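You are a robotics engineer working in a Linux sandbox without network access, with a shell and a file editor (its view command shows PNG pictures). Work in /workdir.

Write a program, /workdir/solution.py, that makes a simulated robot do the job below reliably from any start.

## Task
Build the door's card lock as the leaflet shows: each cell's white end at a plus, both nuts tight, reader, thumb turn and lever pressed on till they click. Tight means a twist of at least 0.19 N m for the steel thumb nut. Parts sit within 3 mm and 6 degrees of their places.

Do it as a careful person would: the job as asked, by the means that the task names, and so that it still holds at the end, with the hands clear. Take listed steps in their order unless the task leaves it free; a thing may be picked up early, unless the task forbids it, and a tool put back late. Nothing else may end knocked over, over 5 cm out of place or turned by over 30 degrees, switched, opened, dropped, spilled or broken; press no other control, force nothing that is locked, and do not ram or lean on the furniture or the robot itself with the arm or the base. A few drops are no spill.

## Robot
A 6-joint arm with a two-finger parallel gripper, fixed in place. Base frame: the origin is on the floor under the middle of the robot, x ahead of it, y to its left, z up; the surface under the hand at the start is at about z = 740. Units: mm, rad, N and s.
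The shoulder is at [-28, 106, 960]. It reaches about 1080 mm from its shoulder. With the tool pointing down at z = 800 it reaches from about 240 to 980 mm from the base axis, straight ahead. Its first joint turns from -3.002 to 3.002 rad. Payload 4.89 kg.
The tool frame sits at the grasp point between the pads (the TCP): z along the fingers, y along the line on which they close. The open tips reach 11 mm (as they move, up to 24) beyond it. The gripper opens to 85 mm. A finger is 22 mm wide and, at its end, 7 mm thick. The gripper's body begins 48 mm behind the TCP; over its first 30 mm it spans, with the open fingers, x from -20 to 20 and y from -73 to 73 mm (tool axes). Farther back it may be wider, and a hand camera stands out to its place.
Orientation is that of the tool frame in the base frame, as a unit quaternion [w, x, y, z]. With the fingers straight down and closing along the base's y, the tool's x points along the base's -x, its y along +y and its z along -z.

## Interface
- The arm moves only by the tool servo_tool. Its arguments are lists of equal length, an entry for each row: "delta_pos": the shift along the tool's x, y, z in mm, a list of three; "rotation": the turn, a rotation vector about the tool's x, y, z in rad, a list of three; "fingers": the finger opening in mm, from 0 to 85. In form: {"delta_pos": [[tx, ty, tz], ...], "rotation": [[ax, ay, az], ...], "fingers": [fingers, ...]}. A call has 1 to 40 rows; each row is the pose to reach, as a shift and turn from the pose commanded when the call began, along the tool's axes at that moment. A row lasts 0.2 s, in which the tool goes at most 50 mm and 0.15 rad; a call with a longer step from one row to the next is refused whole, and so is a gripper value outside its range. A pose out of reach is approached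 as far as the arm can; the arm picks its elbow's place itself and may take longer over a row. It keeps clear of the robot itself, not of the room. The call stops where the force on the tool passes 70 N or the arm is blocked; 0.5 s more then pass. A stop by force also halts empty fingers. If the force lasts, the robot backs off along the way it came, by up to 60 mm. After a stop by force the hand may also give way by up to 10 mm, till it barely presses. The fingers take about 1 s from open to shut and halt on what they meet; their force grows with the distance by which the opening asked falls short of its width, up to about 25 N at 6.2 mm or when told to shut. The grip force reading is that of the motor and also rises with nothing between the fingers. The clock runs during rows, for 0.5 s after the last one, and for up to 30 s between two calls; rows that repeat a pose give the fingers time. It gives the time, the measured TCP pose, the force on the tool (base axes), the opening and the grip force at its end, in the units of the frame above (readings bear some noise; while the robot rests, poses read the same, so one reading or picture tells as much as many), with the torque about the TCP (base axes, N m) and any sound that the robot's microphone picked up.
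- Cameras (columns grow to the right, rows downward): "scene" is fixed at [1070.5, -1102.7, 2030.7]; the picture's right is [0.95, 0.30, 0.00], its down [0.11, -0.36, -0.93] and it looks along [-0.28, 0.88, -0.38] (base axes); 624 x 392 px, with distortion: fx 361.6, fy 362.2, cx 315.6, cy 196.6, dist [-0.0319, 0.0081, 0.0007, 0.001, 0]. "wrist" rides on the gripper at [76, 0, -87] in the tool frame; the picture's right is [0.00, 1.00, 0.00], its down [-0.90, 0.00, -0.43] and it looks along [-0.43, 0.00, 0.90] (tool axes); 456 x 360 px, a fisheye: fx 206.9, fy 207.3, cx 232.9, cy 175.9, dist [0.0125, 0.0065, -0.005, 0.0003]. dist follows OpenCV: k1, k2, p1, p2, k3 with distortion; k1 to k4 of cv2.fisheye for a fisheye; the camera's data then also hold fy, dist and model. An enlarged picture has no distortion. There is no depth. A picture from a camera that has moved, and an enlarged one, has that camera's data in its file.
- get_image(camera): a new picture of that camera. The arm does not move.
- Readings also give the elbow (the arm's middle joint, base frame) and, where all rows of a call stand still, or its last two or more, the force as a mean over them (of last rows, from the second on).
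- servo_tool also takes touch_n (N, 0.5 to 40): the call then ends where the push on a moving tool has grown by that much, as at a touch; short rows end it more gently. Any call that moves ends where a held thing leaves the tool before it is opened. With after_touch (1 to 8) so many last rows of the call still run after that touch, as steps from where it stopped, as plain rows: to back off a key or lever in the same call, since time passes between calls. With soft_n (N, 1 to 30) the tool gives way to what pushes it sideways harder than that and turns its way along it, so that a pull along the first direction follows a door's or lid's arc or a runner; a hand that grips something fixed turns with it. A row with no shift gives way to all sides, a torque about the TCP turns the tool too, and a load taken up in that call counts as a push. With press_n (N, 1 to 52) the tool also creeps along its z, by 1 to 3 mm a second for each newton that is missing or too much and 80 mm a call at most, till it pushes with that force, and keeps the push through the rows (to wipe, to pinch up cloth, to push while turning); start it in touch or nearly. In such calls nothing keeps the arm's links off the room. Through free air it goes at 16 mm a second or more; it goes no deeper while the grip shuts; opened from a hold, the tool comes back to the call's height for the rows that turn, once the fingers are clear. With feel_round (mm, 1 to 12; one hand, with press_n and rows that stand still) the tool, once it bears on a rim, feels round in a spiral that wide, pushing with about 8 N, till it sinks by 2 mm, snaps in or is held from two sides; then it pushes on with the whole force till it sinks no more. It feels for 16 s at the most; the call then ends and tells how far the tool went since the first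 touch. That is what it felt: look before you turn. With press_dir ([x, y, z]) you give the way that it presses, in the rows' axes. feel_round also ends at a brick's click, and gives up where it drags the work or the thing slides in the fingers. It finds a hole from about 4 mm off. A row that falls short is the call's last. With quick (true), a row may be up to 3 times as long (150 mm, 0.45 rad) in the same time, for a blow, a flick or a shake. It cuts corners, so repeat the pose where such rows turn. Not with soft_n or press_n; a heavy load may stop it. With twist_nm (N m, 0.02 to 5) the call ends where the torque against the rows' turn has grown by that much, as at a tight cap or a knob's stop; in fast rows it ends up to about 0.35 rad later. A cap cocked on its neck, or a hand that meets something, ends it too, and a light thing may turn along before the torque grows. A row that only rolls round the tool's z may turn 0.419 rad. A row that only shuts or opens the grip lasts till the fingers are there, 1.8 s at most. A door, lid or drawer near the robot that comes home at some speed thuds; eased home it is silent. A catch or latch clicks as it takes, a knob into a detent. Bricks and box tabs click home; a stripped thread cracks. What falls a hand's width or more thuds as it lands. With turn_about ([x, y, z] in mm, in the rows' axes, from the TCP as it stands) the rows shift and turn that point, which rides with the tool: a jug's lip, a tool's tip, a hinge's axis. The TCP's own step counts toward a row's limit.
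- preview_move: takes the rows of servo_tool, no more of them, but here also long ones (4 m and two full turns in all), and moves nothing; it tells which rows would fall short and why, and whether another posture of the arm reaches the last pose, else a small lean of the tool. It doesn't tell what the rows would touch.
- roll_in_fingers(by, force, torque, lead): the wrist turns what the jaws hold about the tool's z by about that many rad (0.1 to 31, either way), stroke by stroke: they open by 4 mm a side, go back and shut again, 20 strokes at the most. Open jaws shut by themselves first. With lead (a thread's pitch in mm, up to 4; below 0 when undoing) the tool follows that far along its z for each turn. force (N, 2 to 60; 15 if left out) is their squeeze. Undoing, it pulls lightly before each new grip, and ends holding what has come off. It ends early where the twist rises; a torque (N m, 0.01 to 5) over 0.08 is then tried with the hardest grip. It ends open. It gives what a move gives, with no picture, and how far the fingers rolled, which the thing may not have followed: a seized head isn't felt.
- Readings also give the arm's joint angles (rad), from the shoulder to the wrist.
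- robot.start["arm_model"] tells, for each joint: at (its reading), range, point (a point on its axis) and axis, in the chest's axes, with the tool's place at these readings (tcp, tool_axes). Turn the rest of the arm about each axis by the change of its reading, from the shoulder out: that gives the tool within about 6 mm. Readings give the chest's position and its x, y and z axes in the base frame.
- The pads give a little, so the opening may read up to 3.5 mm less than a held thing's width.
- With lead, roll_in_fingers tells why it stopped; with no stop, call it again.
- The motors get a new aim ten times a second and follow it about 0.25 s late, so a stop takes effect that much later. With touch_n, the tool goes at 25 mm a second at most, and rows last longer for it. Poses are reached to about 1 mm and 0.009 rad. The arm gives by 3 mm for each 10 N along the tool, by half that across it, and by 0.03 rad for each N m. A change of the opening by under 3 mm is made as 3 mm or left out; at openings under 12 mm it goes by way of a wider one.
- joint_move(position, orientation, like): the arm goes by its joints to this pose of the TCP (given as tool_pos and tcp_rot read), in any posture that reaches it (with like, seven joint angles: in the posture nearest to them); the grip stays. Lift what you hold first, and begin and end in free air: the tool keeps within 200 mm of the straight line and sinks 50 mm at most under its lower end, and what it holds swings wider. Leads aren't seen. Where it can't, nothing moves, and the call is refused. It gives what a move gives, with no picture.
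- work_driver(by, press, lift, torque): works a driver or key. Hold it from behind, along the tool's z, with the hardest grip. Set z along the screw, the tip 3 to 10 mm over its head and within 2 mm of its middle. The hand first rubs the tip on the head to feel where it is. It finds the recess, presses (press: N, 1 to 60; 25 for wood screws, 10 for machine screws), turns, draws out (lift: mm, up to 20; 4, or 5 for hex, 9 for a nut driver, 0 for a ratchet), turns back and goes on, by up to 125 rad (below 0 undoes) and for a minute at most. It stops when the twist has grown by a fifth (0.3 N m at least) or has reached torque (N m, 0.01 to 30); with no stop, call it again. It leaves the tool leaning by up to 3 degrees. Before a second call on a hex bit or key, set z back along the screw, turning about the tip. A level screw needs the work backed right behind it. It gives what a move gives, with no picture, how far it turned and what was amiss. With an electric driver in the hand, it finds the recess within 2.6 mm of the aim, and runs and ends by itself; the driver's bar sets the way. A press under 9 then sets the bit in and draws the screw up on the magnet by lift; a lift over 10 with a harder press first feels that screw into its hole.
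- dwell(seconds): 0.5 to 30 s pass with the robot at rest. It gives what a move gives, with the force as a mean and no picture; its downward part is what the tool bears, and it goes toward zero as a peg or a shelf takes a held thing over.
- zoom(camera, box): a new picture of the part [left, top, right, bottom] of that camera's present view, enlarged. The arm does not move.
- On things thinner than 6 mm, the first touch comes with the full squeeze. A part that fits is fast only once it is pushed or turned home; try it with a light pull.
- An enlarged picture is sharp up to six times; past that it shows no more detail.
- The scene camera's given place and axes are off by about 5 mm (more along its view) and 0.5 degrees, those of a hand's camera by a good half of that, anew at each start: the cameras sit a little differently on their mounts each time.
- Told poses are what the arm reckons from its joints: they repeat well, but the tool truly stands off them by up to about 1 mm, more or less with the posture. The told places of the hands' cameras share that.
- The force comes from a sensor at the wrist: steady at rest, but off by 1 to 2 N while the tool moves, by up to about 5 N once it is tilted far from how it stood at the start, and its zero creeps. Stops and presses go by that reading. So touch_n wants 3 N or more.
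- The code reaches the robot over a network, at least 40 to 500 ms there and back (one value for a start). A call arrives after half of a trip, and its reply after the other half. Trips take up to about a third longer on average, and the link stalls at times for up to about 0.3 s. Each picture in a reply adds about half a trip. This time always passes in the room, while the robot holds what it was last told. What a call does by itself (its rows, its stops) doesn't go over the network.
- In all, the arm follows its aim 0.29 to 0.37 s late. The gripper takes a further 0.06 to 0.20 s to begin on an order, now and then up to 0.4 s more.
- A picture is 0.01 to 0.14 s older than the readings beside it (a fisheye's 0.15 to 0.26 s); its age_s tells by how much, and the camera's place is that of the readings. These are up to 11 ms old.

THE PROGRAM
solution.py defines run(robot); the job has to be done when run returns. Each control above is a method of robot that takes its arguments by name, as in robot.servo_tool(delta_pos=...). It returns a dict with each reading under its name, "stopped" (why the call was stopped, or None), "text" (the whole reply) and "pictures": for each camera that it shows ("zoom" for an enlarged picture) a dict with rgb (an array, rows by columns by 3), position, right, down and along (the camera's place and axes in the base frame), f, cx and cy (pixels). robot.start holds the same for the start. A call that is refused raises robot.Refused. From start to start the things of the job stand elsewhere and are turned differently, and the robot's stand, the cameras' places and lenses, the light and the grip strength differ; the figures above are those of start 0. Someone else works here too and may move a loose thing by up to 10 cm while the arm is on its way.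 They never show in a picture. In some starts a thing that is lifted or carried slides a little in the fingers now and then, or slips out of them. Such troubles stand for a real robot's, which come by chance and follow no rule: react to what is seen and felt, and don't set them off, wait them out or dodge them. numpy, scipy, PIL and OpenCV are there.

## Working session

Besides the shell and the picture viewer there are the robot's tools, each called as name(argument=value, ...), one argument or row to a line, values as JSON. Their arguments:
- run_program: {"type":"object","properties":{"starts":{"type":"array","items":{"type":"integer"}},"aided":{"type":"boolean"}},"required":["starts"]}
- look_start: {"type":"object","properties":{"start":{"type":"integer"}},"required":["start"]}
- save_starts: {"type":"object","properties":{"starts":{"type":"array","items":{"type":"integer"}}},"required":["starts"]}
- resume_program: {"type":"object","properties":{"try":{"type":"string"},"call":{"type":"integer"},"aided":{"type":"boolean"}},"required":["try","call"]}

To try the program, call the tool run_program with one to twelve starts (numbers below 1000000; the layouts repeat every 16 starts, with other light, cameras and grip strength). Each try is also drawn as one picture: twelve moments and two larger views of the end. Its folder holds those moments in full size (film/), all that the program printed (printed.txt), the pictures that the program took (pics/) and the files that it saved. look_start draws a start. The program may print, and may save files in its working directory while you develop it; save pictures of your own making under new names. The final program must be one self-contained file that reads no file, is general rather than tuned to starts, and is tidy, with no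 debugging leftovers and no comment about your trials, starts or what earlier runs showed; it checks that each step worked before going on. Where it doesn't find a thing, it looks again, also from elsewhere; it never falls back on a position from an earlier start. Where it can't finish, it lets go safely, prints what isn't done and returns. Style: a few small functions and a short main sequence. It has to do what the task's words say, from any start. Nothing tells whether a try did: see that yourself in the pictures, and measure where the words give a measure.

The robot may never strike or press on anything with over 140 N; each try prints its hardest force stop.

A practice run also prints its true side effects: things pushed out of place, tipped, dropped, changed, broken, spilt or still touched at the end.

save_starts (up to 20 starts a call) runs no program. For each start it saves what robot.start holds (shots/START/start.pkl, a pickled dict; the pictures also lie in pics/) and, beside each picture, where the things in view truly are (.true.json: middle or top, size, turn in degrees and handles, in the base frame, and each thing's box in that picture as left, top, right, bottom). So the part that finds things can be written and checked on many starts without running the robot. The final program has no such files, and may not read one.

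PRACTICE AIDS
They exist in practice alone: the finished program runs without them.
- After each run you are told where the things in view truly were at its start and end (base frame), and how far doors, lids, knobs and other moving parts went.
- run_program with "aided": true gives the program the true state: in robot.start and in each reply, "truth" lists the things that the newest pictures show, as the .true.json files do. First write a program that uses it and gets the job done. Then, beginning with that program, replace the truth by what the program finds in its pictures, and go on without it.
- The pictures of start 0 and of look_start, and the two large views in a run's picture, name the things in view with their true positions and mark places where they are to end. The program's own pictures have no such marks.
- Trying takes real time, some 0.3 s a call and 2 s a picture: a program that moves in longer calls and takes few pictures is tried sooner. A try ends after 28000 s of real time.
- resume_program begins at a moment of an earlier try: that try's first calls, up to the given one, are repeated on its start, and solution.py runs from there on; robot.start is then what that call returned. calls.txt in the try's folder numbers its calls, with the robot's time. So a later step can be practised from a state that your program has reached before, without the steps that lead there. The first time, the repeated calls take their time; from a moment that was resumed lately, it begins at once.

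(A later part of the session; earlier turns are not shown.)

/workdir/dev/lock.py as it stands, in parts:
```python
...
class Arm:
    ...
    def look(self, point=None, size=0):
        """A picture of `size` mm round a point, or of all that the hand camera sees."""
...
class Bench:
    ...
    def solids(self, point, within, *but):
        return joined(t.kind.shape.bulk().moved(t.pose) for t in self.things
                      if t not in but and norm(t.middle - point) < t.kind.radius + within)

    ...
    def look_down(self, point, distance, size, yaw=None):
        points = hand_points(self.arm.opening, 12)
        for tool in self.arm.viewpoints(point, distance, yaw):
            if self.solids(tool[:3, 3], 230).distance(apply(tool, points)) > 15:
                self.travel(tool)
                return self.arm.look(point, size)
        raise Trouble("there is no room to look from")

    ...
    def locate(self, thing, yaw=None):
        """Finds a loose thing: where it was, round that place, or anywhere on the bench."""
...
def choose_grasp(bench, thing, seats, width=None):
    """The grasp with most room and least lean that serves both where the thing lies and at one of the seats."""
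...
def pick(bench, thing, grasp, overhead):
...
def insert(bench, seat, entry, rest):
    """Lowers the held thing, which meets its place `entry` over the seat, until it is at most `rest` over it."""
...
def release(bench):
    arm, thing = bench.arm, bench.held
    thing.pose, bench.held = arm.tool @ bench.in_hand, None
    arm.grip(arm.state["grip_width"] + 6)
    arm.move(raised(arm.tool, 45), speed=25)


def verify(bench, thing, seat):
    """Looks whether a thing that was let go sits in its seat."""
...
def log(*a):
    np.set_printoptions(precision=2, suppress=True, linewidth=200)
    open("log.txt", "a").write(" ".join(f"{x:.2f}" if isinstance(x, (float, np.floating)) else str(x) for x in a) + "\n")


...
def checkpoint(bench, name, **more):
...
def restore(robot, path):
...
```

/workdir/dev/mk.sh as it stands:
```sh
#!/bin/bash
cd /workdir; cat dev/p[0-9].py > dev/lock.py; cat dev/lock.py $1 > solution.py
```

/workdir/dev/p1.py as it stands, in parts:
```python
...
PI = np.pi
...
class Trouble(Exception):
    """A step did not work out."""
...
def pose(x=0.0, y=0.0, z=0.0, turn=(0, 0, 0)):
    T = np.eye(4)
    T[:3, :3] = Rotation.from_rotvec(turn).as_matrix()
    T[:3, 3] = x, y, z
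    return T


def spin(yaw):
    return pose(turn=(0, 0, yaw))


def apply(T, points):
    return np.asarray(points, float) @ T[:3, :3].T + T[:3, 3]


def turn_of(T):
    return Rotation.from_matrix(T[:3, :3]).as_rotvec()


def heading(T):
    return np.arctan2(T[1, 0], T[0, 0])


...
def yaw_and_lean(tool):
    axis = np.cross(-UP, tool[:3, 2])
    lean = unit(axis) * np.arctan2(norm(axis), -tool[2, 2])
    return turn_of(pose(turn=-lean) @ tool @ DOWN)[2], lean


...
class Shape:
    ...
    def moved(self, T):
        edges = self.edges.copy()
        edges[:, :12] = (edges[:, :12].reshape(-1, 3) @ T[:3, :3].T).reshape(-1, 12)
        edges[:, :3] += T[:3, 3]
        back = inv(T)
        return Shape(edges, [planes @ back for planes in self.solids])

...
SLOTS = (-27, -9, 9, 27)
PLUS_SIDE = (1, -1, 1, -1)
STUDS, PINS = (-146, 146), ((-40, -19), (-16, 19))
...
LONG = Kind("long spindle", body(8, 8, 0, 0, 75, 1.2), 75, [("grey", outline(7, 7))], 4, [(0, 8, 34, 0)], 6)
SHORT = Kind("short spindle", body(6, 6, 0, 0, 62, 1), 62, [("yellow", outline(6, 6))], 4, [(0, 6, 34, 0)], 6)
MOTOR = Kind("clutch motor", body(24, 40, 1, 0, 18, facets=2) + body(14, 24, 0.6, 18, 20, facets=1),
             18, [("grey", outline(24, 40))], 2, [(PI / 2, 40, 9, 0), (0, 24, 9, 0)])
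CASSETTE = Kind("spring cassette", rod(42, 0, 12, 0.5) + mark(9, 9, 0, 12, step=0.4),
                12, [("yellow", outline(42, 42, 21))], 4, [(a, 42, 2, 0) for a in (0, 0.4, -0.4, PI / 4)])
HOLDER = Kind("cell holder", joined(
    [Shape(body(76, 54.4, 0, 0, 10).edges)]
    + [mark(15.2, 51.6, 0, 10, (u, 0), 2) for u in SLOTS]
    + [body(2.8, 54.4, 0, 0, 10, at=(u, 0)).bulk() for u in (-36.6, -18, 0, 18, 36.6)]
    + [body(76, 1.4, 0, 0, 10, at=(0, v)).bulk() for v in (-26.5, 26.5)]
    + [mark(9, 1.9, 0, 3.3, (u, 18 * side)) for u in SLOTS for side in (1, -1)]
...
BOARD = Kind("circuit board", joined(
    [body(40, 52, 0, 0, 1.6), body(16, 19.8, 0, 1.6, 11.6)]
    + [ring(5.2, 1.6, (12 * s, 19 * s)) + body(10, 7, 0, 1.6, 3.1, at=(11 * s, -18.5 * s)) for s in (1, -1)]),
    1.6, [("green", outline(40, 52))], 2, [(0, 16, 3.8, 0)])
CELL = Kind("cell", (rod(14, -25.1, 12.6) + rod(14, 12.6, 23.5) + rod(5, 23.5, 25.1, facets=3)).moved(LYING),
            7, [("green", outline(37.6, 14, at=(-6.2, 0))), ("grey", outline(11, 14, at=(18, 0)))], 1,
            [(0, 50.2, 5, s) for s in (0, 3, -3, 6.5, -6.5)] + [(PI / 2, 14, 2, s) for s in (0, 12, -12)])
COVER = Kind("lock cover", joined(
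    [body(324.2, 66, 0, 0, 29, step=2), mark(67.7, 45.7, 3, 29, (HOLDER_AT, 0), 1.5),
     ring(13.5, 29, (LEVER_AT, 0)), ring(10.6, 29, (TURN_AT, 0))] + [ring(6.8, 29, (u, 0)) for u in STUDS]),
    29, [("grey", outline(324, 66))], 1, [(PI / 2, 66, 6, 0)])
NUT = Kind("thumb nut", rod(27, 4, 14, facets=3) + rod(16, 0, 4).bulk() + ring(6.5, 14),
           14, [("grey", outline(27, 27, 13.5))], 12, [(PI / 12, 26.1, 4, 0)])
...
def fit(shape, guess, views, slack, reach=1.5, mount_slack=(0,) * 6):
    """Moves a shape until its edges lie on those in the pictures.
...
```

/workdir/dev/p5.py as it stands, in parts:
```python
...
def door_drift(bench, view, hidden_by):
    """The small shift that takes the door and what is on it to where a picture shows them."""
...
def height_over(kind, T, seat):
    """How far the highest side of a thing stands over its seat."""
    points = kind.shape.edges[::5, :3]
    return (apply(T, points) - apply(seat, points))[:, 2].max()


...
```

```bash
cd /workdir && cat dev/p5.py dev/p9.py dev/e3.py
```

```text
# ---------------------------------------------------------------- picking

@dataclass
class Grasp:
    cost: float
    tool: np.ndarray         # the tool's pose in the thing's frame
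    width: float
    seat: np.ndarray = None  # where the thing is then taken


@lru_cache
def grasps_of(kind):
    """All the ways to hold a kind of thing, the cheapest first."""
    ways, grasps = np.lcm(kind.symmetry, 2), []
    for (rank, (angle, width, tips, side)), way, lean, higher in product(
            enumerate(kind.grips), range(ways), np.arange(-6, 7) * 0.12, (0, 1.5)):
        corner = side - 7 * np.clip(lean / 0.24, -1, 1)
        tool = (pose(z=tips + higher + (11 - abs(corner)) * abs(np.sin(lean))) @ spin(angle - PI / 2 + 2 * PI * way / ways)
                @ DOWN @ pose(turn=(0, lean, 0)) @ pose(-corner, 0, -tip_reach(width)))
        grasps.append(Grasp(0.3 * rank + 10 * abs(lean) + 4 * higher, tool, width))
    return sorted(grasps, key=lambda g: g.cost)


def room(bench, thing, tool, opening):
    """How far the hand stays from everything but the thing."""
    points = apply(tool, hand_points(opening, 3))
    if points[:, 2].min() < bench.table + 0.5 or not (bench.arm.reaches(tool) and bench.arm.reaches(raised(tool, 100))):
        return -1
    return bench.solids(tool[:3, 3], 200, thing).distance(points)


def unseen(bench, thing, tool):
    """The share of a thing that others hide from the camera as the hand comes down on it."""
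    eye = (raised(tool, 25) @ bench.arm.mount)[:3, 3]
    return bench.solids(thing.middle, 80, thing).hides(apply(thing.pose, thing.kind.shape.edges[::4, :3]), eye).mean()


def choose_grasp(bench, thing, seats, width=None):
    """The grasp with most room and least lean that serves both where the thing lies and at one of the seats."""
    best = Grasp(np.inf, None, None)
    for grasp in grasps_of(thing.kind):
        if grasp.cost > best.cost:
            break
        tool = thing.pose @ grasp.tool
        here = room(bench, thing, tool, grasp.width + 9) if width in (None, grasp.width) else -1
        if here < 0.7:
            continue
        picking = grasp.cost + max(0, 4 - here) + 4 * unseen(bench, thing, tool)
        for seat in seats:
            rolls = [abs(bench.arm.posture(T)[1]) for T in (tool, seat @ grasp.tool)]
            cost = picking + 0.1 * sum(rolls) + max(0, max(rolls) - 2.5)
            if cost < best.cost:
                there = room(bench, thing, raised(seat, 4.5) @ grasp.tool, grasp.width + 5)
                cost += max(0, 2 - there)
                if there > 0.3 and cost < best.cost:
                    best = Grasp(cost, grasp.tool, grasp.width, seat)
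    return best if best.width else None


def pick(bench, thing, grasp, overhead):
    arm, kind = bench.arm, thing.kind
    arm.opening = grasp.width + 9
    above = kind.height - apply(grasp.tool, [0, 0, tip_reach(grasp.width)])[2] + 15
    bench.travel(raised(thing.pose @ grasp.tool, above))
    view = arm.look(thing.middle, 2 * kind.radius + 25)
    T, _ = bench.refit(thing, thing.pose, [overhead, view])
    support = fit(kind.shape + bench.solids(thing.middle, 80, thing).moved(inv(T)), T, [view], (0.3,) * 3 + (0.003,) * 3, 0)[1]
    log("pregrasp", kind.name, support, (inv(thing.pose) @ T)[:3, 3], "z", T[2, 3] - bench.table, "tilt", np.degrees(np.arccos(T[2, 2])))
    if support < 0.4 and unseen(bench, thing, thing.pose @ grasp.tool) < 0.7:
        raise Trouble(f"the {kind.name} is not where it was")
    thing.pose = T
    goal = T @ grasp.tool
    arm.move(raised(goal, above - 8))
    if arm.feel(goal[:3, 3] - arm.tool[:3, 3], 5) and arm.tool[2, 3] > goal[2, 3] + 1.5:
        raise Trouble(f"the fingers met something beside the {kind.name}")
    width = arm.grip(0)
    log("   grip", width, grasp.width, arm.state["force"], (inv(goal) @ arm.tool)[:3, 3])
    if not grasp.width - 4 < width < grasp.width + 2:
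        raise Trouble(f"the {kind.name} is not in the fingers")
    bench.held, bench.in_hand = thing, inv(arm.tool) @ T
    bench.in_hand[1, 3] = inv(grasp.tool)[1, 3]
    arm.move(raised(arm.tool, 40), speed=20)
    check_hold(bench)


def check_hold(bench):
    """Measures how the held thing sits in the fingers; gives the picture."""
    arm, kind = bench.arm, bench.held.kind
    middle = apply(arm.tool @ bench.in_hand, kind.middle)
    view = arm.look(middle, 2 * kind.radius + 30)
    shape = kind.shape.moved(bench.in_hand) + bench.solids(middle, 80, bench.held).moved(inv(view.tool))
    T, support, _ = fit(shape, view.tool, [view], (0.3, 0.5, 0.2, 0.01, 0.005, 0.03), 2)
    log("   hold", support, (inv(view.tool) @ T)[:3, 3], np.degrees(turn_of(inv(view.tool) @ T)), arm.state["grip_width"])
    if support < 0.7 or norm(T[:3, 3] - view.tool[:3, 3]) > 1:
        slid, slid_support, _ = fit(shape, view.tool, [view], (3, 0.5, 3, 0.03, 0.1, 0.05), 5)
        log("   slid?", slid_support, (inv(view.tool) @ slid)[:3, 3], np.degrees(turn_of(inv(view.tool) @ slid)))
        if slid_support > support + 0.1:
            T, support = slid, slid_support
    if support < 0.3:
        raise Trouble(f"the {kind.name} is not seen in the fingers")
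    bench.in_hand = inv(view.tool) @ T @ bench.in_hand
    return view


# ---------------------------------------------------------------- placing

def door_drift(bench, view, hidden_by):
    """The small shift that takes the door and what is on it to where a picture shows them."""
    door = bench.door.pose
    lock = joined([t.kind.shape.moved(t.pose) for t in bench.things if t.fitted] + [hidden_by.bulk()]).moved(inv(door))
    T, support, _ = fit(lock, door, [view], (1, 1, 0.5, 0.001, 0.001, 0.003), 2)
    log("   drift", support, (inv(door) @ T)[:3, 3], np.degrees(turn_of(inv(door) @ T)[2]))
    return T @ inv(door) if support > 0.4 else np.eye(4)


def height_over(kind, T, seat):
    """How far the highest side of a thing stands over its seat."""
    points = kind.shape.edges[::5, :3]
    return (apply(T, points) - apply(seat, points))[:, 2].max()


def insert(bench, seat, entry, rest):
    """Lowers the held thing, which meets its place `entry` over the seat, until it is at most `rest` over it."""
    arm, kind = bench.arm, bench.held.kind

    def aim():
        view = check_hold(bench)
        return door_drift(bench, view, kind.shape.moved(view.tool @ bench.in_hand)) @ seat

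    def gap():
        miss = inv(goal) @ arm.tool @ bench.in_hand
        log("   gap", miss[:3, 3], np.degrees(turn_of(miss)), arm.state["force"], arm.state["clock"])
        return miss[2, 3]

    bench.travel(raised(seat, entry + 10) @ inv(bench.in_hand))
    goal = aim()
    for _ in range(4):
        arm.move(raised(goal, entry + 3) @ inv(bench.in_hand), speed=10)
        for _ in range(3):
            arm.feel(-(gap() + 1) * UP, 4, 1.5)
            before = gap()
            if before > rest:
                log("   feel round")
                arm.servo([arm.tool] * 3, press_n=9, feel_round=2.5, press_dir=(-arm.tool[2, :3]).tolist())
            if not rest < gap() < before - 1.5:
                break
        goal = aim()
        log("   height", height_over(kind, arm.tool @ bench.in_hand, goal))
        if height_over(kind, arm.tool @ bench.in_hand, goal) < rest + 0.8:
            return
        arm.move(raised(arm.tool, entry + 3 - gap()), speed=10)
    raise Trouble(f"the {kind.name} does not go into its place")


def release(bench):
    arm, thing = bench.arm, bench.held
    thing.pose, bench.held = arm.tool @ bench.in_hand, None
    arm.grip(arm.state["grip_width"] + 6)
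    arm.move(raised(arm.tool, 45), speed=25)


def verify(bench, thing, seat):
    """Looks whether a thing that was let go sits in its seat."""
    kind = thing.kind
    view = bench.arm.look(apply(seat, kind.middle), 2 * kind.radius + 60)
    drift = door_drift(bench, view, kind.shape.moved(seat))
    around = bench.solids(seat[:3, 3], 100, thing).moved(inv(seat))
    T, support, _ = fit(kind.shape + around, drift @ seat, [view], (1, 1, 2, 0.002 if kind is CELL else 0.05, 0.05, 0.05), 3)
    thing.pose = inv(drift) @ T
    miss = inv(seat) @ thing.pose
    log("   verify", support, miss[:3, 3], np.degrees(turn_of(miss)), height_over(kind, thing.pose, seat))
    if support < 0.45 or norm(miss[:2, 3]) > 2.5 or height_over(kind, thing.pose, seat) > 2:
        raise Trouble(f"the {kind.name} does not sit in its place")
    thing.pose, thing.fitted = seat @ pose(*miss[:2, 3]) @ spin(heading(miss)), True


def log(*a):
    np.set_printoptions(precision=2, suppress=True, linewidth=200)
    open("log.txt", "a").write(" ".join(f"{x:.2f}" if isinstance(x, (float, np.floating)) else str(x) for x in a) + "\n")


class Spy:
    def __init__(self, robot, calls=0):
        self.robot, self.start, self.calls, self.Refused, self.truth = robot, robot.start, calls, robot.Refused, {}

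    def __getattr__(self, name):
        def call(**k):
            self.calls += 1
            r = getattr(self.robot, name)(**k)
            if r.get("truth"):
                self.truth = r["truth"]
            t = r["text"]
            extra = [l for l in t.split("\n") if not l.startswith(("clock", "tool_pos", "tcp_rot", "force", "ft_torque", "grip_", "joint", "elbow", "chest", "mean force"))]
            open("texts.txt", "a").write(f"{self.calls} {name} {[(a, b) for a, b in k.items() if a not in ('delta_pos', 'rotation', 'fingers', 'box')]} {r.get('tool_pos')} {r.get('force')} {r.get('ft_torque')} {r.get('grip_width')} {' | '.join(extra)[:500] if name not in ('zoom', 'get_image') else ''}\n")
            return r
        return call


def checkpoint(bench, name, **more):
    import pickle
    arm = bench.arm
    spy = arm.robot
    K = {id(v): k for k, v in globals().items() if isinstance(v, Kind)}
    pickle.dump(dict(calls=spy.calls, state={k: v for k, v in arm.state.items() if k != "pictures"}, lens=arm.lens, mount=arm.mount, mount_error=arm.mount_error, opening=arm.opening, wood=bench.wood,
                     things=[(K[id(t.kind)], t.pose, t.fitted) for t in bench.things], held=bench.things.index(bench.held) if bench.held else None,
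                     in_hand=bench.in_hand, more=more), open(f"cp_{name}.pkl", "wb"))
    log("CHECKPOINT", name, "call", spy.calls)


def restore(robot, path):
    import pickle
    d = pickle.load(open(path, "rb"))
    arm = Arm.__new__(Arm)
    arm.robot, arm.state, arm.lens, arm.mount, arm.mount_error, arm.opening = Spy(robot, d["calls"]), d["state"], d["lens"], d["mount"], d["mount_error"], d["opening"]
    if "tool_pos" in robot.start:
        arm.state = robot.start
    bench = Bench(arm)
    bench.wood, bench.things = d["wood"], [Thing(globals()[k], T, f) for k, T, f in d["things"]]
    bench.door, bench.in_hand = bench.things[0], d["in_hand"]
    bench.held = None if d["held"] is None else bench.things[d["held"]]
    return bench, d["more"]


def steps():
    yield LONG, pose(56, 0, -30), 30, 3
    yield SHORT, pose(106, 0, -30), 30, 3
    yield MOTOR, pose(12, 0, -6.8), 7, 2
    yield CASSETTE, pose(56, 0, 0), 45, 2
    yield HOLDER, pose(-92, 0, -6.8), 7, 4.3
    yield BOARD, pose(-28, 0, 3.2), 8, 2
    for u, side in zip(SLOTS, PLUS_SIDE):
        yield CELL, pose(-92 + u, 0, -3.7) @ spin(side * PI / 2), 7, 3.5
    yield COVER, pose(0, 0, -10), 29, 2
    for u in STUDS:
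        yield NUT, pose(u, 0, 19), 13, 20


def do_step(bench, n, kind, at, entry, rest):
    door = bench.door.pose
    checkpoint(bench, f"{n}")
    thing = [t for t in bench.things if t.kind is kind and not t.fitted][0]
    seats = [door @ at @ spin(2 * PI * k / kind.symmetry) for k in range(kind.symmetry)]
    view = bench.locate(thing)
    grasp = choose_grasp(bench, thing, seats, 50.2 if kind is CELL else None)
    log("grasp", (inv(grasp.tool))[:3, 3], np.degrees(yaw_and_lean(thing.pose @ grasp.tool)[0]), np.degrees(yaw_and_lean(grasp.seat @ grasp.tool)[0]))
    pick(bench, thing, grasp, view)
    insert(bench, grasp.seat, entry, rest)
    return thing, grasp


def run(robot):
    import time
    arm = Arm(Spy(robot))
    bench = Bench(arm)
    bench.calibrate(bench.find_door())
    bench.survey()
    try:
        for n, step in enumerate(steps()):
            log("cpu", time.process_time(), time.time() % 10000)
            thing, grasp = do_step(bench, n, *step)
            if thing.kind is NUT:
                checkpoint(bench, "nut")
                return
            release(bench)
            verify(bench, thing, grasp.seat)
    except Trouble as t:
        log("TROUBLE", t)
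    checkpoint(bench, "end")
```

View /workdir/start0/pics/000_scene.png

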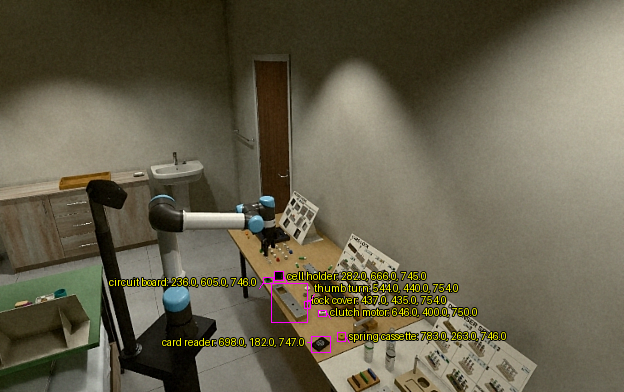

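```bash
cd /workdir && ls . dev runs runs/016_start7 && cat runs/016_start7/log.txt | tail -40; cat dev/mont.py; cat dev/io2.py
```

```text
.:
dev
pics
runs
shots
solution.py
start0
tab.py

dev:
ba7.pkl
base.py
e1.py
e2.py
e3.py
io2.py
lock.py
mk.sh
mont.py
p1.py
p2.py
p3.py
p4.py
p5.py
p9.py
t1.py
t2.py
t3.py
t4.py
t5.py
t6.py
t7.py
t8.py
t9.py
vis0.py

runs:
002_start1
003_start7
004_start7
005_start7
006_start7
007_start7
008_start7
009_start7
010_start7
011_start0
011_start1
012_start1
012_start2
012_start3
012_start4
012_start5
012_start6
012_start7
012_start8
013_start7
014_start7
015_start7
016_start7

runs/016_start7:
calls.txt
cp_0.pkl
cp_1.pkl
cp_2.pkl
cp_end.pkl
film
film.png
log.txt
pics
printed.txt
solution.py
texts.txt
CHECKPOINT 0 call 38
inspect long spindle 0.96 [-0.17 -0.08  0.07]
grasp [ 0.    0.   58.47] -81.48 -0.02
pregrasp long spindle 0.92 [0.12 0.15 0.07] z 6.10 tilt 0.12
   grip 8.20 8 [0.4, -0.1, 0.8] [ 0.16 -0.26  0.07]
   hold 0.95 [-0.16 -0.04 -0.07] [ 0.04 -0.16  0.24] 8.20
   hold 0.79 [0.03 0.1  0.04] [-0.24 -0.03 -0.06] 8.20
   drift 0.92 [ 0.2   0.19 -0.22] 0.03
   gap [-0.29  0.63 33.23] [ 0.1  -0.09  0.26] [0.4, -0.1, 0.0] 155.70
   gap [0.12 0.65 0.23] [ 0.1  -0.09  0.26] [0.3, 0.3, 0.5] 161.60
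   gap [0.12 0.65 0.23] [ 0.1  -0.09  0.26] [0.3, 0.3, 0.5] 161.60
   hold 1.00 [ 0.03 -0.01 -0.01] [ 0.02  0.03 -0.33] 8.20
   drift 0.91 [ 0.05  0.11 -0.09] 0.02
   height 0.12
   drift 0.95 [ 0.22 -0.07 -0.19] 0.03
   verify 0.77 [-0.28 -0.56  1.38] [-0.63 -0.57 -0.12] 1.47
cpu 56.08 8688.07
CHECKPOINT 1 call 55
inspect short spindle 0.85 [-0.01  0.1   0.04]
grasp [ 0.    0.   58.43] -80.72 -0.02
pregrasp short spindle 0.90 [ 0.03 -0.11 -0.19] z 5.81 tilt 0.07
   grip 6.10 6 [-0.1, -0.1, 0.1] [-0.51 -0.28  0.34]
   hold 0.91 [-0.12 -0.14 -0.01] [-0.08 -0.29 -0.15] 6.10
   hold 0.95 [ 0.03 -0.03 -0.01] [-0.02  0.07  0.41] 6.10
   drift 0.79 [-0.11 -0.37  0.1 ] 0.05
   gap [ 0.84 -0.5  32.86] [-0.11 -0.11  0.07] [0.1, -0.1, 0.5] 195.80
   gap [ 0.34 -0.08 -0.14] [-0.11 -0.11  0.07] [0.1, -0.4, 0.7] 201.80
   gap [ 0.34 -0.08 -0.14] [-0.11 -0.11  0.07] [0.1, -0.4, 0.7] 201.80
   hold 0.91 [ 0.09 -0.01  0.04] [-0.01  0.08 -0.04] 6.10
   drift 0.77 [ 0.16 -0.13 -0.04] 0.04
   height -0.01
   drift 0.74 [ 0.15 -0.15  0.1 ] 0.04
   verify 0.90 [-0.07 -0.07  1.18] [-0.18 -0.77  0.23] 1.22
cpu 57.57 8717.64
CHECKPOINT 2 call 72
inspect clutch motor 0.88 [-0.17  0.3   0.11]
grasp [ 0.   -0.   31.64] -107.92 -90.02
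pregrasp clutch motor 0.02 [0. 0. 0.] z 0.10 tilt 0.03
TROUBLE the clutch motor is not where it was
CHECKPOINT end call 76
import sys,cv2,numpy as np
# mont.py out scale cols rot files...
out,sc,cols,rot=sys.argv[1],float(sys.argv[2]),int(sys.argv[3]),int(sys.argv[4])
ims=[]
for f in sys.argv[5:]:
    im=cv2.imread(f)
    if rot: im=im[::-1,::-1]
    im=cv2.resize(im,None,fx=sc,fy=sc,interpolation=cv2.INTER_CUBIC if sc>1 else cv2.INTER_AREA)
    cv2.putText(im,f.split('/')[-1][:-4],(3,14),0,0.5,(0,255,255),1)
    ims.append(im)
H=max(i.shape[0] for i in ims);W=max(i.shape[1] for i in ims)
rows=(len(ims)+cols-1)//cols
M=np.zeros((rows*H,cols*W,3),np.uint8)
for k,i in enumerate(ims): M[k//cols*H:k//cols*H+i.shape[0],k%cols*W:k%cols*W+i.shape[1]]=i
cv2.imwrite(out,M)
import json,glob,cv2,numpy as np
def load(f):
    f=f.rsplit('.',1)[0] if f.endswith(('.png','.json')) else f
    c=json.load(open(f+'.json'))
    for k in ('position','right','down','along','dist'):
        if k in c: c[k]=np.array(c[k],float)
    c['rgb']=cv2.imread(f+'.png')[:,:,::-1].copy(); c['file']=f
    return c
def loadall(run,kind='zoom'):
    return [load(f) for f in sorted(glob.glob(f'/workdir/runs/{run}/pics/*_{kind}.png'),key=lambda s:int(s.split('/')[-1].split('_')[0]))]
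def tile(ims,cols):
    H=max(i.shape[0] for i in ims);W=max(i.shape[1] for i in ims)
    rows=(len(ims)+cols-1)//cols
    M=np.zeros((rows*H,cols*W,3),np.uint8)
    for k,i in enumerate(ims):
        if i.ndim==2: i=np.dstack([i]*3)
        M[k//cols*H:k//cols*H+i.shape[0],k%cols*W:k%cols*W+i.shape[1]]=i
    return M
def save(f,rgb): cv2.imwrite('/workdir/pics/'+f,np.ascontiguousarray(rgb[:,:,::-1]) if rgb.ndim==3 else rgb)
def draw(view,shape,T,k=2,im=None,col=(255,0,0)):
    from lock import inv,apply
    if im is None: im=cv2.resize(view.rgb.astype(np.uint8),None,fx=k,fy=k,interpolation=cv2.INTER_CUBIC)
    to=inv(view.camera)@T
    e=shape.seen_from(inv(to)[:3,3]); uv=view.pixels(apply(to,e[:,:3]))
    for x,y in (uv+.5)*k-.5:
        if 0<=x<im.shape[1]-1 and 0<=y<im.shape[0]-1: im[int(round(y)),int(round(x))]=col
    return im
```

```bash
cd /workdir && cat > dev/e4.py <<'EOF'


def steps():
    yield LONG, pose(56, 0, -30), 30, 3
    yield SHORT, pose(106, 0, -30), 30, 3
    yield MOTOR, pose(12, 0, -6.8), 7, 2
    yield CASSETTE, pose(56, 0, 0), 45, 2
    yield HOLDER, pose(-92, 0, -6.8), 7, 4.3
    yield BOARD, pose(-28, 0, 3.2), 8, 2
    for u, side in zip(SLOTS, PLUS_SIDE):
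        yield CELL, pose(-92 + u, 0, -3.7) @ spin(side * PI / 2), 7, 3.5
    yield COVER, pose(0, 0, -10), 29, 2
    for u in STUDS:
        yield NUT, pose(u, 0, 19), 13, 20


def do_step(bench, n, kind, at, entry, rest):
    door = bench.door.pose
    checkpoint(bench, f"{n}")
    thing = [t for t in bench.things if t.kind is kind and not t.fitted][0]
    seats = [door @ at @ spin(2 * PI * k / kind.symmetry) for k in range(kind.symmetry)]
    for _ in range(3):
        try:
            view = bench.locate(thing)
            grasp = choose_grasp(bench, thing, seats, 50.2 if kind is CELL else None)
            log("grasp", (inv(grasp.tool))[:3, 3], np.degrees(yaw_and_lean(thing.pose @ grasp.tool)[0]), np.degrees(yaw_and_lean(grasp.seat @ grasp.tool)[0]))
            pick(bench, thing, grasp, view)
            break
        except Trouble as t:
            log("retry", t)
    insert(bench, grasp.seat, entry, rest)
    return thing, grasp


def run(robot):
    import time
    bench, _ = restore(robot, "/workdir/runs/016_start7/cp_2.pkl")
    try:
        for n, step in list(enumerate(steps()))[2:]:
            log("cpu", time.process_time(), time.time() % 10000)
            thing, grasp = do_step(bench, n, *step)
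            if thing.kind is NUT:
                checkpoint(bench, "nut")
                return
            release(bench)
            verify(bench, thing, grasp.seat)
    except Trouble as t:
        log("TROUBLE", t)
    checkpoint(bench, "end")
EOF
bash dev/mk.sh dev/e4.py; sed -n 68,80p runs/016_start7/calls.txt; sed -n 68,80p runs/016_start7/texts.txt | cut -c1-200
```

```text
68 201.8 s servo_tool
69 202.2 s zoom
70 204.6 s servo_tool
71 206.7 s servo_tool
72 207.2 s zoom
73 210.4 s servo_tool
74 210.8 s zoom
75 217.6 s servo_tool
76 218.1 s zoom
68 servo_tool [('touch_n', 4)] [715.8, -195.8, 818.1] [0.1, -0.4, 0.7] [0.05, -0.01, 0.0] 6.1 stopped in row 24: the force on the tool changed by as much as was asked; the commanded pose now lies on t
69 zoom [('camera', 'wrist')] None None None None 
70 servo_tool [] [715.8, -195.8, 818.0] [0.3, -0.4, 0.7] [0.04, 0.04, 0.0] 11.9 
71 servo_tool [] [715.9, -195.9, 862.8] [0.1, 0.1, -0.3] [-0.01, -0.01, -0.01] 11.9 
72 zoom [('camera', 'wrist')] None None None None 
73 servo_tool [] [611.1, -282.7, 914.1] [0.2, 0.1, -0.1] [0.0, 0.02, 0.0] 11.9 
74 zoom [('camera', 'wrist')] None None None None 
75 servo_tool [] [532.3, -283.1, 798.1] [-0.1, -0.2, 0.4] [0.02, -0.02, 0.01] 49.0 
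76 zoom [('camera', 'wrist')] None None None None 
```

resume_program(
  try="016_start7",
  call=72,
)

```text
start 7: the program ran to its end; ended at 446 s after 99 calls; force stops 0; side effects: none; picture: runs/017_start7/film.png
truly, at the start (base frame, mm): long spindle middle [694.0, -336.0, 783.0], turned -81.0 degrees; short spindle middle [701.0, -379.0, 777.0], turned -81.0 degrees; spring cassette middle [530.0, -405.0, 746.0], turned 114.0 degrees; clutch motor middle [533.0, -283.0, 750.0], turned 72.0 degrees; circuit board middle [508.0, 255.0, 746.0], turned -172.0 degrees; cell holder middle [503.0, 151.0, 745.0], turned 75.0 degrees; green cell middle [651.0, 199.0, 747.0], turned -55.0 degrees; green cell middle [809.0, 199.0, 747.0], turned 26.0 degrees; green cell middle [714.0, 93.0, 747.0], turned -180.0 degrees; green cell middle [793.0, 77.0, 747.0], turned 131.0 degrees; lock cover middle [495.0, -71.0, 754.0], turned -88.0 degrees; nylon bush middle [584.0, 145.0, 744.0], turned -75.0 degrees; steel thumb nut middle [628.0, 72.0, 747.0], turned 137.0 degrees; steel thumb nut middle [600.0, -125.0, 747.0], turned -66.0 degrees; card reader middle [448.0, -413.0, 747.0], turned -87.0 degrees; thumb turn middle [611.0, -253.0, 754.0], turned 83.0 degrees
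truly, at the end (base frame, mm): spring cassette middle [715.0, -146.0, 796.0], turned 90.0 degrees; clutch motor middle [715.0, -102.0, 793.0], turned 90.0 degrees; circuit board middle [715.0, -61.0, 799.0], turned 90.0 degrees; cell holder middle [715.0, 3.0, 788.0], turned -90.0 degrees; green cell middle [651.0, 199.0, 747.0], turned -55.0 degrees; green cell middle [809.0, 199.0, 747.0], turned 26.0 degrees; green cell middle [714.0, 93.0, 747.0], turned -180.0 degrees; green cell middle [715.0, 29.0, 793.0], turned 0.0 degrees; lock cover middle [495.0, -71.0, 754.0], turned -88.0 degrees; nylon bush middle [584.0, 145.0, 744.0], turned -75.0 degrees; steel thumb nut middle [628.0, 72.0, 747.0], turned 137.0 degrees; steel thumb nut middle [600.0, -125.0, 747.0], turned -66.0 degrees; card reader middle [448.0, -413.0, 747.0], turned -87.0 degrees; thumb turn middle [611.0, -253.0, 754.0], turned 83.0 degrees; lever handle middle [657.0, -432.0, 791.0], turned -81.0 degrees; cell rest middle [724.0, 205.0, 744.0], turned -82.0 degrees
```

```bash
cd /workdir && cat runs/017_start7/log.txt | grep -v drift | tail -90
```

```text
cpu 1.16 8929.26
CHECKPOINT 2 call 72
inspect clutch motor 0.90 [0.15 0.37 0.12]
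grasp [ 0.   -0.   31.64] -107.94 -90.02
pregrasp clutch motor 0.01 [-0.    0.01 -0.01] z 0.10 tilt 0.05
retry the clutch motor is not where it was
inspect clutch motor 0.08 [ 0.02 -1.67 -0.1 ]
   again 0.12 [-1.05 10.18 -0.11]
inspect clutch motor 0.93 [-0.01  0.25  0.13]
grasp [ 0.   -0.   31.64] -109.73 -90.02
pregrasp clutch motor 0.88 [ 0.06  0.1  -0.56] z -0.43 tilt 0.21
   grip 40.10 40 [-0.1, -0.2, 0.4] [-0.58 -0.14  0.01]
   hold 0.71 [ 0.14 -0.07 -0.1 ] [ 0.02 -0.12  0.43] 40.10
   hold 0.67 [ 0.03 -0.04 -0.03] [ 0.01 -0.04  0.1 ] 40.10
   slid? 0.75 [-1.85  0.09  1.34] [-0.68  1.8  -0.38]
   gap [-0.52  0.4  10.17] [ 0.06  0.26 -0.09] [-0.2, 0.0, 0.4] 250.70
   gap [-0.62  0.5   0.07] [ 0.06  0.26 -0.09] [0.5, -0.2, 0.6] 253.60
   gap [-0.62  0.5   0.07] [ 0.06  0.26 -0.09] [0.5, -0.2, 0.6] 253.60
   hold 0.78 [ 0.06  0.01 -0.12] [-0.09 -0.03 -0.08] 40.10
   height -0.09
   verify 0.85 [-0.47  0.24  0.  ] [-0.08  0.48  0.29] 0.13
cpu 4.61 8963.80
CHECKPOINT 3 call 97
inspect spring cassette 0.76 [0.05 0.09 0.01]
grasp [ 0.   0.  24.4] -66.77 -90.02
pregrasp spring cassette 0.85 [-0.02 -0.03 -0.22] z -0.25 tilt 0.09
   grip 42.20 42 [-0.4, -0.5, 0.4] [ 0.48  0.04 -0.06]
   hold 0.88 [-0.36 -0.02 -0.09] [-0.03 -0.09 -0.02] 42.20
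   hold 0.90 [-0.   -0.04 -0.01] [-0.04 -0.09 -0.1 ] 42.20
   gap [ 1.01 -0.29 48.21] [-0.1   0.23 -0.18] [-0.1, -0.2, -0.7] 285.90
   gap [ 1.13 -0.06 -0.09] [-0.02  0.15 -0.18] [-0.5, -0.3, 1.7] 293.80
   gap [ 1.13 -0.06 -0.09] [-0.02  0.15 -0.18] [-0.5, -0.3, 1.7] 293.80
   hold 0.82 [ 0.13 -0.01 -0.05] [-0.04 -0.07  0.08] 42.20
   height -0.09
   verify 0.80 [ 1.06  0.26 -0.38] [ 0.31 -0.6  -0.45] -0.13
cpu 7.08 8990.44
CHECKPOINT 4 call 114
inspect cell holder 0.96 [0.24 0.3  0.12]
grasp [ 0.    0.   24.19] 75.26 -90.02
pregrasp cell holder 0.91 [-0.    0.01 -0.2 ] z -0.09 tilt 0.04
   grip 54.40 54.40 [-0.3, -0.3, 0.2] [-0.06  0.35 -0.11]
   hold 0.90 [-0.3  -0.11  0.  ] [-0.01 -0.05  0.04] 54.40
   hold 0.81 [-0.03  0.07 -0.01] [ 0.15 -0.02 -0.03] 54.40
   gap [ 0.09  0.98 10.38] [ 0.21 -0.05  0.02] [-0.3, -0.2, -0.3] 337.00
   gap [0.09 1.38 6.98] [ 0.21 -0.05  0.02] [-0.4, -0.1, 0.1] 339.10
   feel round
   gap [ 0.52 -0.72  3.17] [0.21 0.11 0.02] [-0.5, -1.3, 0.5] 346.40
   hold 0.79 [ 0.01  0.13 -0.07] [ 0.03 -0.06 -0.02] 54.40
   height 3.30
   verify 0.88 [-0.09 -0.24  1.02] [0.5  0.53 0.02] 1.61
cpu 10.67 9036.68
CHECKPOINT 5 call 134
inspect circuit board 0.94 [-0.03  0.68  0.07]
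grasp [ 0.   -0.   28.34] 98.44 -0.02
pregrasp circuit board 0.87 [ 0.06 -0.2  -0.4 ] z -0.38 tilt 0.14
   grip 16.00 16 [-0.5, 0.0, 0.7] [-0.12  0.01 -0.44]
   hold 0.81 [-0.12 -0.05  0.07] [ 0.14 -0.06  0.31] 16.00
   hold 0.83 [ 0.11  0.07 -0.03] [-0.05  0.09 -0.41] 16.00
   gap [-0.42 -0.11 10.77] [-0.27  0.04 -0.04] [-0.7, -0.3, 0.1] 386.10
   gap [-0.53 -0.05 -0.33] [-0.16  0.04 -0.04] [-0.8, 0.0, 1.8] 389.00
   gap [-0.53 -0.05 -0.33] [-0.16  0.04 -0.04] [-0.8, 0.0, 1.8] 389.00
   hold 0.71 [ 0.17 -0.02 -0.03] [-0.04  0.01 -0.05] 16.00
   height 0.15
   verify 0.86 [-0.46 -0.22  0.38] [ 0.72  0.06 -0.04] 0.73
cpu 13.73 9068.76
CHECKPOINT 6 call 152
inspect cell 0.75 [-0.13 -0.79  0.03]
   again 0.75 [-0.13 -0.79  0.02]
grasp [-4.21  0.   26.79] 40.92 -90.02
pregrasp cell 0.68 [0.19 0.01 0.02] z 0.02 tilt 0.01
   grip 50.30 50.20 [-0.8, 0.3, 0.3] [0.02 0.4  0.32]
   hold 0.98 [0.29 0.21 0.1 ] [0.14 0.1  0.14] 50.30
   hold 0.79 [-0.08  0.03 -0.07] [ 0.21 -0.05  0.83] 50.30
   gap [ 0.33 -0.02  9.81] [-0.15  0.01 -0.31] [-0.9, -0.2, -0.2] 427.10
   gap [ 0.86 -0.28  6.81] [-0.07 -0.07 -0.32] [-1.0, -0.9, 0.3] 429.20
   feel round
   gap [0.38 1.46 2.73] [-1.04  0.29 -1.11] [-0.6, -1.3, 1.4] 439.60
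   hold 0.89 [ 0.11  0.07 -0.05] [ 0.16  0.01 -0.57] 50.30
   height 3.39
   verify 0.80 [-0.27  0.98  2.16] [-0.    1.16 -0.75] 2.67
TROUBLE the cell does not sit in its place
CHECKPOINT end call 171
```

```bash
cd /workdir && python - <<'EOF'
s=open('dev/p5.py').read()
a=s.index('def verify(')
s=s[:a]+'''def verify(bench, thing, seat):
    """Looks whether a thing that was let go sits in its seat; in doubt, from other sides too."""
    arm, kind = bench.arm, thing.kind
    middle, size, yaw = apply(seat, kind.middle), 2 * kind.radius + 60, yaw_and_lean(arm.tool)[0]
    around = bench.solids(middle, 100, thing).moved(inv(seat))
    views = []
    for turn in (0, 1.6, -1.6):
        view = bench.look_down(middle, max(190, size), size, yaw + turn) if turn else arm.look(middle, size)
        view.camera = inv(door_drift(bench, view, kind.shape.moved(seat))) @ view.camera
        views.append(view)
        thing.pose, support, _ = fit(kind.shape + around, seat, views, (1, 1, 2, 0.002 if kind is CELL else 0.05, 0.05, 0.05), 3)
        miss = inv(seat) @ thing.pose
        log("   verify", support, miss[:3, 3], np.degrees(turn_of(miss)), height_over(kind, thing.pose, seat))
        if support > 0.45 and norm(miss[:2, 3]) < 2.5 and height_over(kind, thing.pose, seat) < 1.6:
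            thing.pose, thing.fitted = seat @ pose(*miss[:2, 3]) @ spin(heading(miss)), True
            return
    raise Trouble(f"the {kind.name} does not sit in its place")
'''
open('dev/p5.py','w').write(s)
s=open('dev/e4.py').read()
s=s.replace("016_start7/cp_2.pkl","017_start7/cp_6.pkl").replace("[2:]","[6:]")
open('dev/e4.py','w').write(s)
EOF
bash dev/mk.sh dev/e4.py
```

```text
(no output)
```

resume_program(
  try="017_start7",
  call=152,
)

```text
start 7: the program ran to its end; ended at 509 s after 34 calls; force stops 0; side effects: lock holder is still touched; lock cell3 is still touched; picture: runs/018_start7/film.png
truly, at the start (base frame, mm): long spindle middle [694.0, -336.0, 783.0], turned -81.0 degrees; short spindle middle [701.0, -379.0, 777.0], turned -81.0 degrees; spring cassette middle [530.0, -405.0, 746.0], turned 114.0 degrees; clutch motor middle [533.0, -283.0, 750.0], turned 72.0 degrees; circuit board middle [508.0, 255.0, 746.0], turned -172.0 degrees; cell holder middle [503.0, 151.0, 745.0], turned 75.0 degrees; green cell middle [651.0, 199.0, 747.0], turned -55.0 degrees; green cell middle [809.0, 199.0, 747.0], turned 26.0 degrees; green cell middle [714.0, 93.0, 747.0], turned -180.0 degrees; green cell middle [793.0, 77.0, 747.0], turned 131.0 degrees; lock cover middle [495.0, -71.0, 754.0], turned -88.0 degrees; nylon bush middle [584.0, 145.0, 744.0], turned -75.0 degrees; steel thumb nut middle [628.0, 72.0, 747.0], turned 137.0 degrees; steel thumb nut middle [600.0, -125.0, 747.0], turned -66.0 degrees; card reader middle [448.0, -413.0, 747.0], turned -87.0 degrees; thumb turn middle [611.0, -253.0, 754.0], turned 83.0 degrees
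truly, at the end (base frame, mm): spring cassette middle [715.0, -146.0, 796.0], turned 90.0 degrees; clutch motor middle [715.0, -102.0, 793.0], turned 90.0 degrees; circuit board middle [715.0, -61.0, 799.0], turned 90.0 degrees; cell holder middle [715.0, 2.0, 793.0], turned -90.0 degrees; green cell middle [651.0, 199.0, 747.0], turned -55.0 degrees; green cell middle [809.0, 199.0, 747.0], turned 26.0 degrees; green cell middle [714.0, 93.0, 747.0], turned -180.0 degrees; green cell middle [714.0, 28.0, 801.0], turned -1.0 degrees; lock cover middle [495.0, -71.0, 754.0], turned -88.0 degrees; nylon bush middle [584.0, 145.0, 744.0], turned -75.0 degrees; steel thumb nut middle [628.0, 72.0, 747.0], turned 137.0 degrees; steel thumb nut middle [600.0, -125.0, 747.0], turned -66.0 degrees; card reader middle [448.0, -413.0, 747.0], turned -87.0 degrees; thumb turn middle [611.0, -253.0, 754.0], turned 83.0 degrees; lever handle middle [657.0, -432.0, 791.0], turned -81.0 degrees; cell rest middle [724.0, 205.0, 744.0], turned -82.0 degrees
```

```bash
cd /workdir && cat runs/018_start7/log.txt | tail -90; cut -c1-700 runs/018_start7/texts.txt | tail -28; ls runs/018_start7/pics
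```

```text
cpu 0.72 9296.53
CHECKPOINT 6 call 152
inspect cell 0.75 [ 0.08 -0.63 -0.  ]
   again 0.75 [ 0.08 -0.63 -0.  ]
grasp [-4.21  0.   26.79] 40.92 -90.02
pregrasp cell 0.64 [-0.06 -0.03 -0.01] z -0.04 tilt 0.08
   grip 50.30 50.20 [-0.9, -0.2, -0.2] [-0.4   0.08  0.01]
   hold 0.96 [0.06 0.13 0.04] [0.13 0.02 0.12] 50.30
   hold 0.69 [ 0.1   0.01 -0.  ] [ 0.11  0.02 -0.09] 50.30
   slid? 0.84 [ 1.78 -0.16 -2.36] [ 0.59 -0.33  0.47]
   drift 0.69 [ 0.29 -0.2   0.07] 0.02
   gap [-0.08 -0.42 10.18] [-0.07  0.16 -0.04] [-1.3, -0.4, -0.4] 426.20
   gap [-0.42  0.25  5.38] [-0.15  0.24 -0.04] [-0.6, 0.0, 0.2] 428.60
   feel round
   gap [0.78 2.76 4.57] [-1.29  0.24 -0.13] [-4.0, -0.8, 6.7] 446.30
   hold 0.89 [ 0.09 -0.01  0.15] [0.15 0.04 0.52] 50.30
   drift 0.72 [-0.08  0.1  -0.39] 0.08
   height 5.24
   gap [0.53 2.51 4.9 ] [-1.23  0.45 -0.69] [-4.0, -0.8, 6.7] 446.30
   gap [0.67 0.27 9.92] [ 0.31 -0.13 -0.31] [-0.9, -0.6, -1.0] 450.90
   gap [0.24 0.44 5.92] [ 0.23 -0.05 -0.3 ] [-0.9, -0.6, -0.1] 453.10
   feel round
   gap [-1.56  2.19  4.51] [-0.83  0.17 -0.05] [-9.8, 1.8, 8.0] 470.90
   hold 0.77 [-0.03  0.14  0.05] [ 0.27 -0.    0.74] 50.70
   drift 0.72 [ 0.11  0.03 -0.17] 0.04
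   height 4.55
   gap [-1.56  2.35  4.23] [-0.83  0.52 -0.72] [-9.8, 1.8, 8.0] 470.90
   gap [-0.82  1.71  8.94] [ 0.23 -0.03 -0.75] [-5.0, 4.7, -1.0] 475.50
   gap [-1.43  1.85  5.74] [ 0.31  0.23 -0.97] [-2.9, -0.7, -0.3] 477.70
   feel round
   gap [-2.07  1.88  4.84] [ 0.16 -0.6  -0.7 ] [-0.2, -0.4, -0.8] 484.70
   hold 0.78 [0.11 0.07 0.07] [0.03 0.04 0.46] 50.70
   drift 0.72 [0.05 0.32 0.44] 0.18
   height 4.40
   gap [-2.05  1.97  4.17] [ 0.2  -0.5  -1.28] [-0.2, -0.4, -0.8] 484.70
   gap [-1.5   2.2   9.88] [ 0.5   0.25 -0.25] [-0.8, 5.0, -1.7] 489.40
   gap [-1.23  1.03  7.78] [0.57 0.29 0.4 ] [-1.5, -0.8, -0.2] 491.40
   feel round
   gap [-1.96  1.32  3.96] [-0.35 -0.68 -2.6 ] [0.1, 0.0, 0.0] 498.20
   gap [-1.96  1.32  3.96] [-0.35 -0.68 -2.6 ] [0.1, 0.0, 0.0] 498.20
   gap [-1.86  1.22  3.96] [-0.35 -0.68 -2.6 ] [-0.8, -0.2, -0.2] 499.80
   feel round
   gap [-2.03  1.02  3.77] [-0.33 -0.92 -3.91] [0.4, 0.4, 0.2] 506.10
   hold 0.80 [-0.07  0.05  0.02] [ 0.03 -0.01 -0.58] 51.30
   drift 0.70 [-0.09 -0.37  0.21] -0.06
   height 4.42
   gap [-1.79  0.79  3.99] [-0.35 -0.97 -3.09] [0.4, 0.4, 0.2] 506.10
TROUBLE the cell does not go into its place
CHECKPOINT end call 186
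159 servo_tool [] [792.9, 76.9, 767.0] [-0.9, -0.2, -0.2] [0.02, -0.12, 0.01] 50.3 
160 servo_tool [] [792.9, 76.9, 806.8] [-1.0, -0.1, -0.9] [-0.01, -0.13, 0.02] 50.3 
161 zoom [('camera', 'wrist')] None None None None 
162 servo_tool [] [728.6, 37.5, 842.0] [-0.9, 0.0, -0.9] [0.01, -0.13, -0.01] 50.3 
163 servo_tool [] [715.5, 29.5, 830.4] [-0.9, -0.2, -0.3] [0.03, -0.12, -0.01] 50.3 
164 zoom [('camera', 'wrist')] None None None None 
165 servo_tool [] [715.3, 27.4, 821.0] [-1.3, -0.4, -0.4] [0.04, -0.19, -0.02] 50.3 
166 servo_tool [('touch_n', 4)] [715.0, 28.1, 816.2] [-0.6, 0.0, 0.2] [0.08, -0.09, -0.02] 50.3 stopped in row 7: the force on the tool changed by as much as was asked; the commanded pose now lies on the row's line, as far along as the tool got
167 servo_tool [('press_n', 9), ('feel_round', 2.5), ('press_dir', [-0.12282517107419985, -0.010145365535378738, 0.992376465313818])] [716.2, 31.1, 815.4] [-4.0, -0.8, 6.7] [0.01, 0.12, -0.18] 50.3 the tool went since the first touch: [0.9, 2.8, -0.4]
168 zoom [('camera', 'wrist')] None None None None 
169 servo_tool [] [715.9, 31.0, 817.1] [-1.4, -0.7, -1.4] [0.08, -0.08, -0.01] 50.3 
170 servo_tool [] [716.1, 28.2, 820.4] [-0.9, -0.6, -1.0] [0.07, -0.04, -0.02] 50.3 
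171 servo_tool [('touch_n', 4)] [715.7, 28.4, 816.4] [-0.9, -0.6, -0.1] [0.08, -0.13, -0.02] 50.3 stopped in row 6: the force on the tool changed by as much as was asked; the commanded pose now lies on the row's line, as far along as the tool got
172 servo_tool [('press_n', 9), ('feel_round', 2.5), ('press_dir', [-0.1283472206940011, -0.0189855057966812, 0.991547548789149])] [714.0, 30.6, 815.0] [-9.8, 1.8, 8.0] [0.06, -0.24, -0.37] 50.7 the tool went since the first touch: [-2.0, 2.3, -1.3]
173 zoom [('camera', 'wrist')] None None None None 
174 servo_tool [] [714.8, 30.2, 817.7] [-5.1, 1.0, -0.5] [0.08, -0.06, -0.24] 50.7 
175 servo_tool [] [714.5, 29.5, 819.7] [-5.0, 4.7, -1.0] [0.23, -0.01, -0.39] 50.7 
176 servo_tool [('touch_n', 4)] [714.0, 29.6, 816.5] [-2.9, -0.7, -0.3] [0.07, -0.12, -0.15] 50.3 stopped in row 6: the force on the tool changed by as much as was asked; the commanded pose now lies on the row's line, as far along as the tool got
177 servo_tool [('press_n', 9), ('feel_round', 2.5), ('press_dir', [-0.12973800153028345, -0.02040177432825043, 0.9913383976035568])] [713.0, 29.7, 815.6] [-0.2, -0.4, -0.8] [0.06, -0.14, -0.16] 50.7 the tool went since the first touch: [-1.0, 0.2, 0.4] | stopped in row 3: it sank and bears again, or is held from two sides; the commanded pose is now the measured one
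178 zoom [('camera', 'wrist')] None None None None 
179 servo_tool [] [713.5, 30.0, 820.4] [0.9, -0.4, -3.0] [0.08, -0.26, -0.23] 50.7 
180 servo_tool [] [713.9, 29.8, 821.3] [-0.8, 5.0, -1.7] [0.18, -0.18, -0.38] 50.7 
181 servo_tool [('touch_n', 4)] [714.2, 28.6, 819.2] [-1.5, -0.8, -0.2] [0.08, -0.22, -0.03] 50.3 stopped in row 5: the force on the tool changed by as much as was asked; the commanded pose now lies on the row's line, as far along as the tool got
182 servo_tool [('press_n', 9), ('feel_round', 2.5), ('press_dir', [-0.1335701392650756, -0.021276553214370476, 0.990810943712283])] [713.0, 29.3, 815.4] [0.1, 0.0, 0.0] [0.06, -0.18, -0.03] 51.3 the tool went since the first touch: [-1.5, 0.2, -0.7] | stopped in row 3: it sank and bears again, or is held from two sides; the commanded pose is now the measured one
183 servo_tool [('touch_n', 4)] [713.1, 29.2, 815.4] [-0.8, -0.2, -0.2] [0.02, -0.21, -0.03] 51.3 stopped in row 3: the force on the tool changed by as much as was asked; the commanded pose now lies on the row's line, as far along as the tool got
184 servo_tool [('press_n', 9), ('feel_round', 2.5), ('press_dir', [-0.11733224455158828, -0.03770907511593302, 0.9923765263459166])] [712.8, 29.0, 815.2] [0.4, 0.4, 0.2] [-0.02, -0.18, -0.03] 51.3 the tool went since the first touch: [-0.4, -0.2, 0.0] | stopped in row 3: the held thing left the tool; the commanded pose is now the measured one
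185 zoom [('camera', 'wrist')] None None None None 
186 servo_tool [] [713.1, 28.7, 821.0] [-0.9, -0.1, -1.4] [0.05, -0.17, -0.04] 51.3 
187_zoom.json
187_zoom.png
189_zoom.json
189_zoom.png
192_zoom.json
192_zoom.png
197_zoom.json
197_zoom.png
200_zoom.json
200_zoom.png
205_zoom.json
205_zoom.png
211_zoom.json
211_zoom.png
217_zoom.json
217_zoom.png
225_zoom.json
225_zoom.png
```

```bash
cd /workdir && python dev/mont.py pics/m.png 0.8 3 1 runs/018_start7/pics/{189,192,197,200,205,225}_zoom.png && python -c "
import cv2;print(cv2.imread('/workdir/pics/m.png').shape)"
```

```text
(730, 1095, 3)
```

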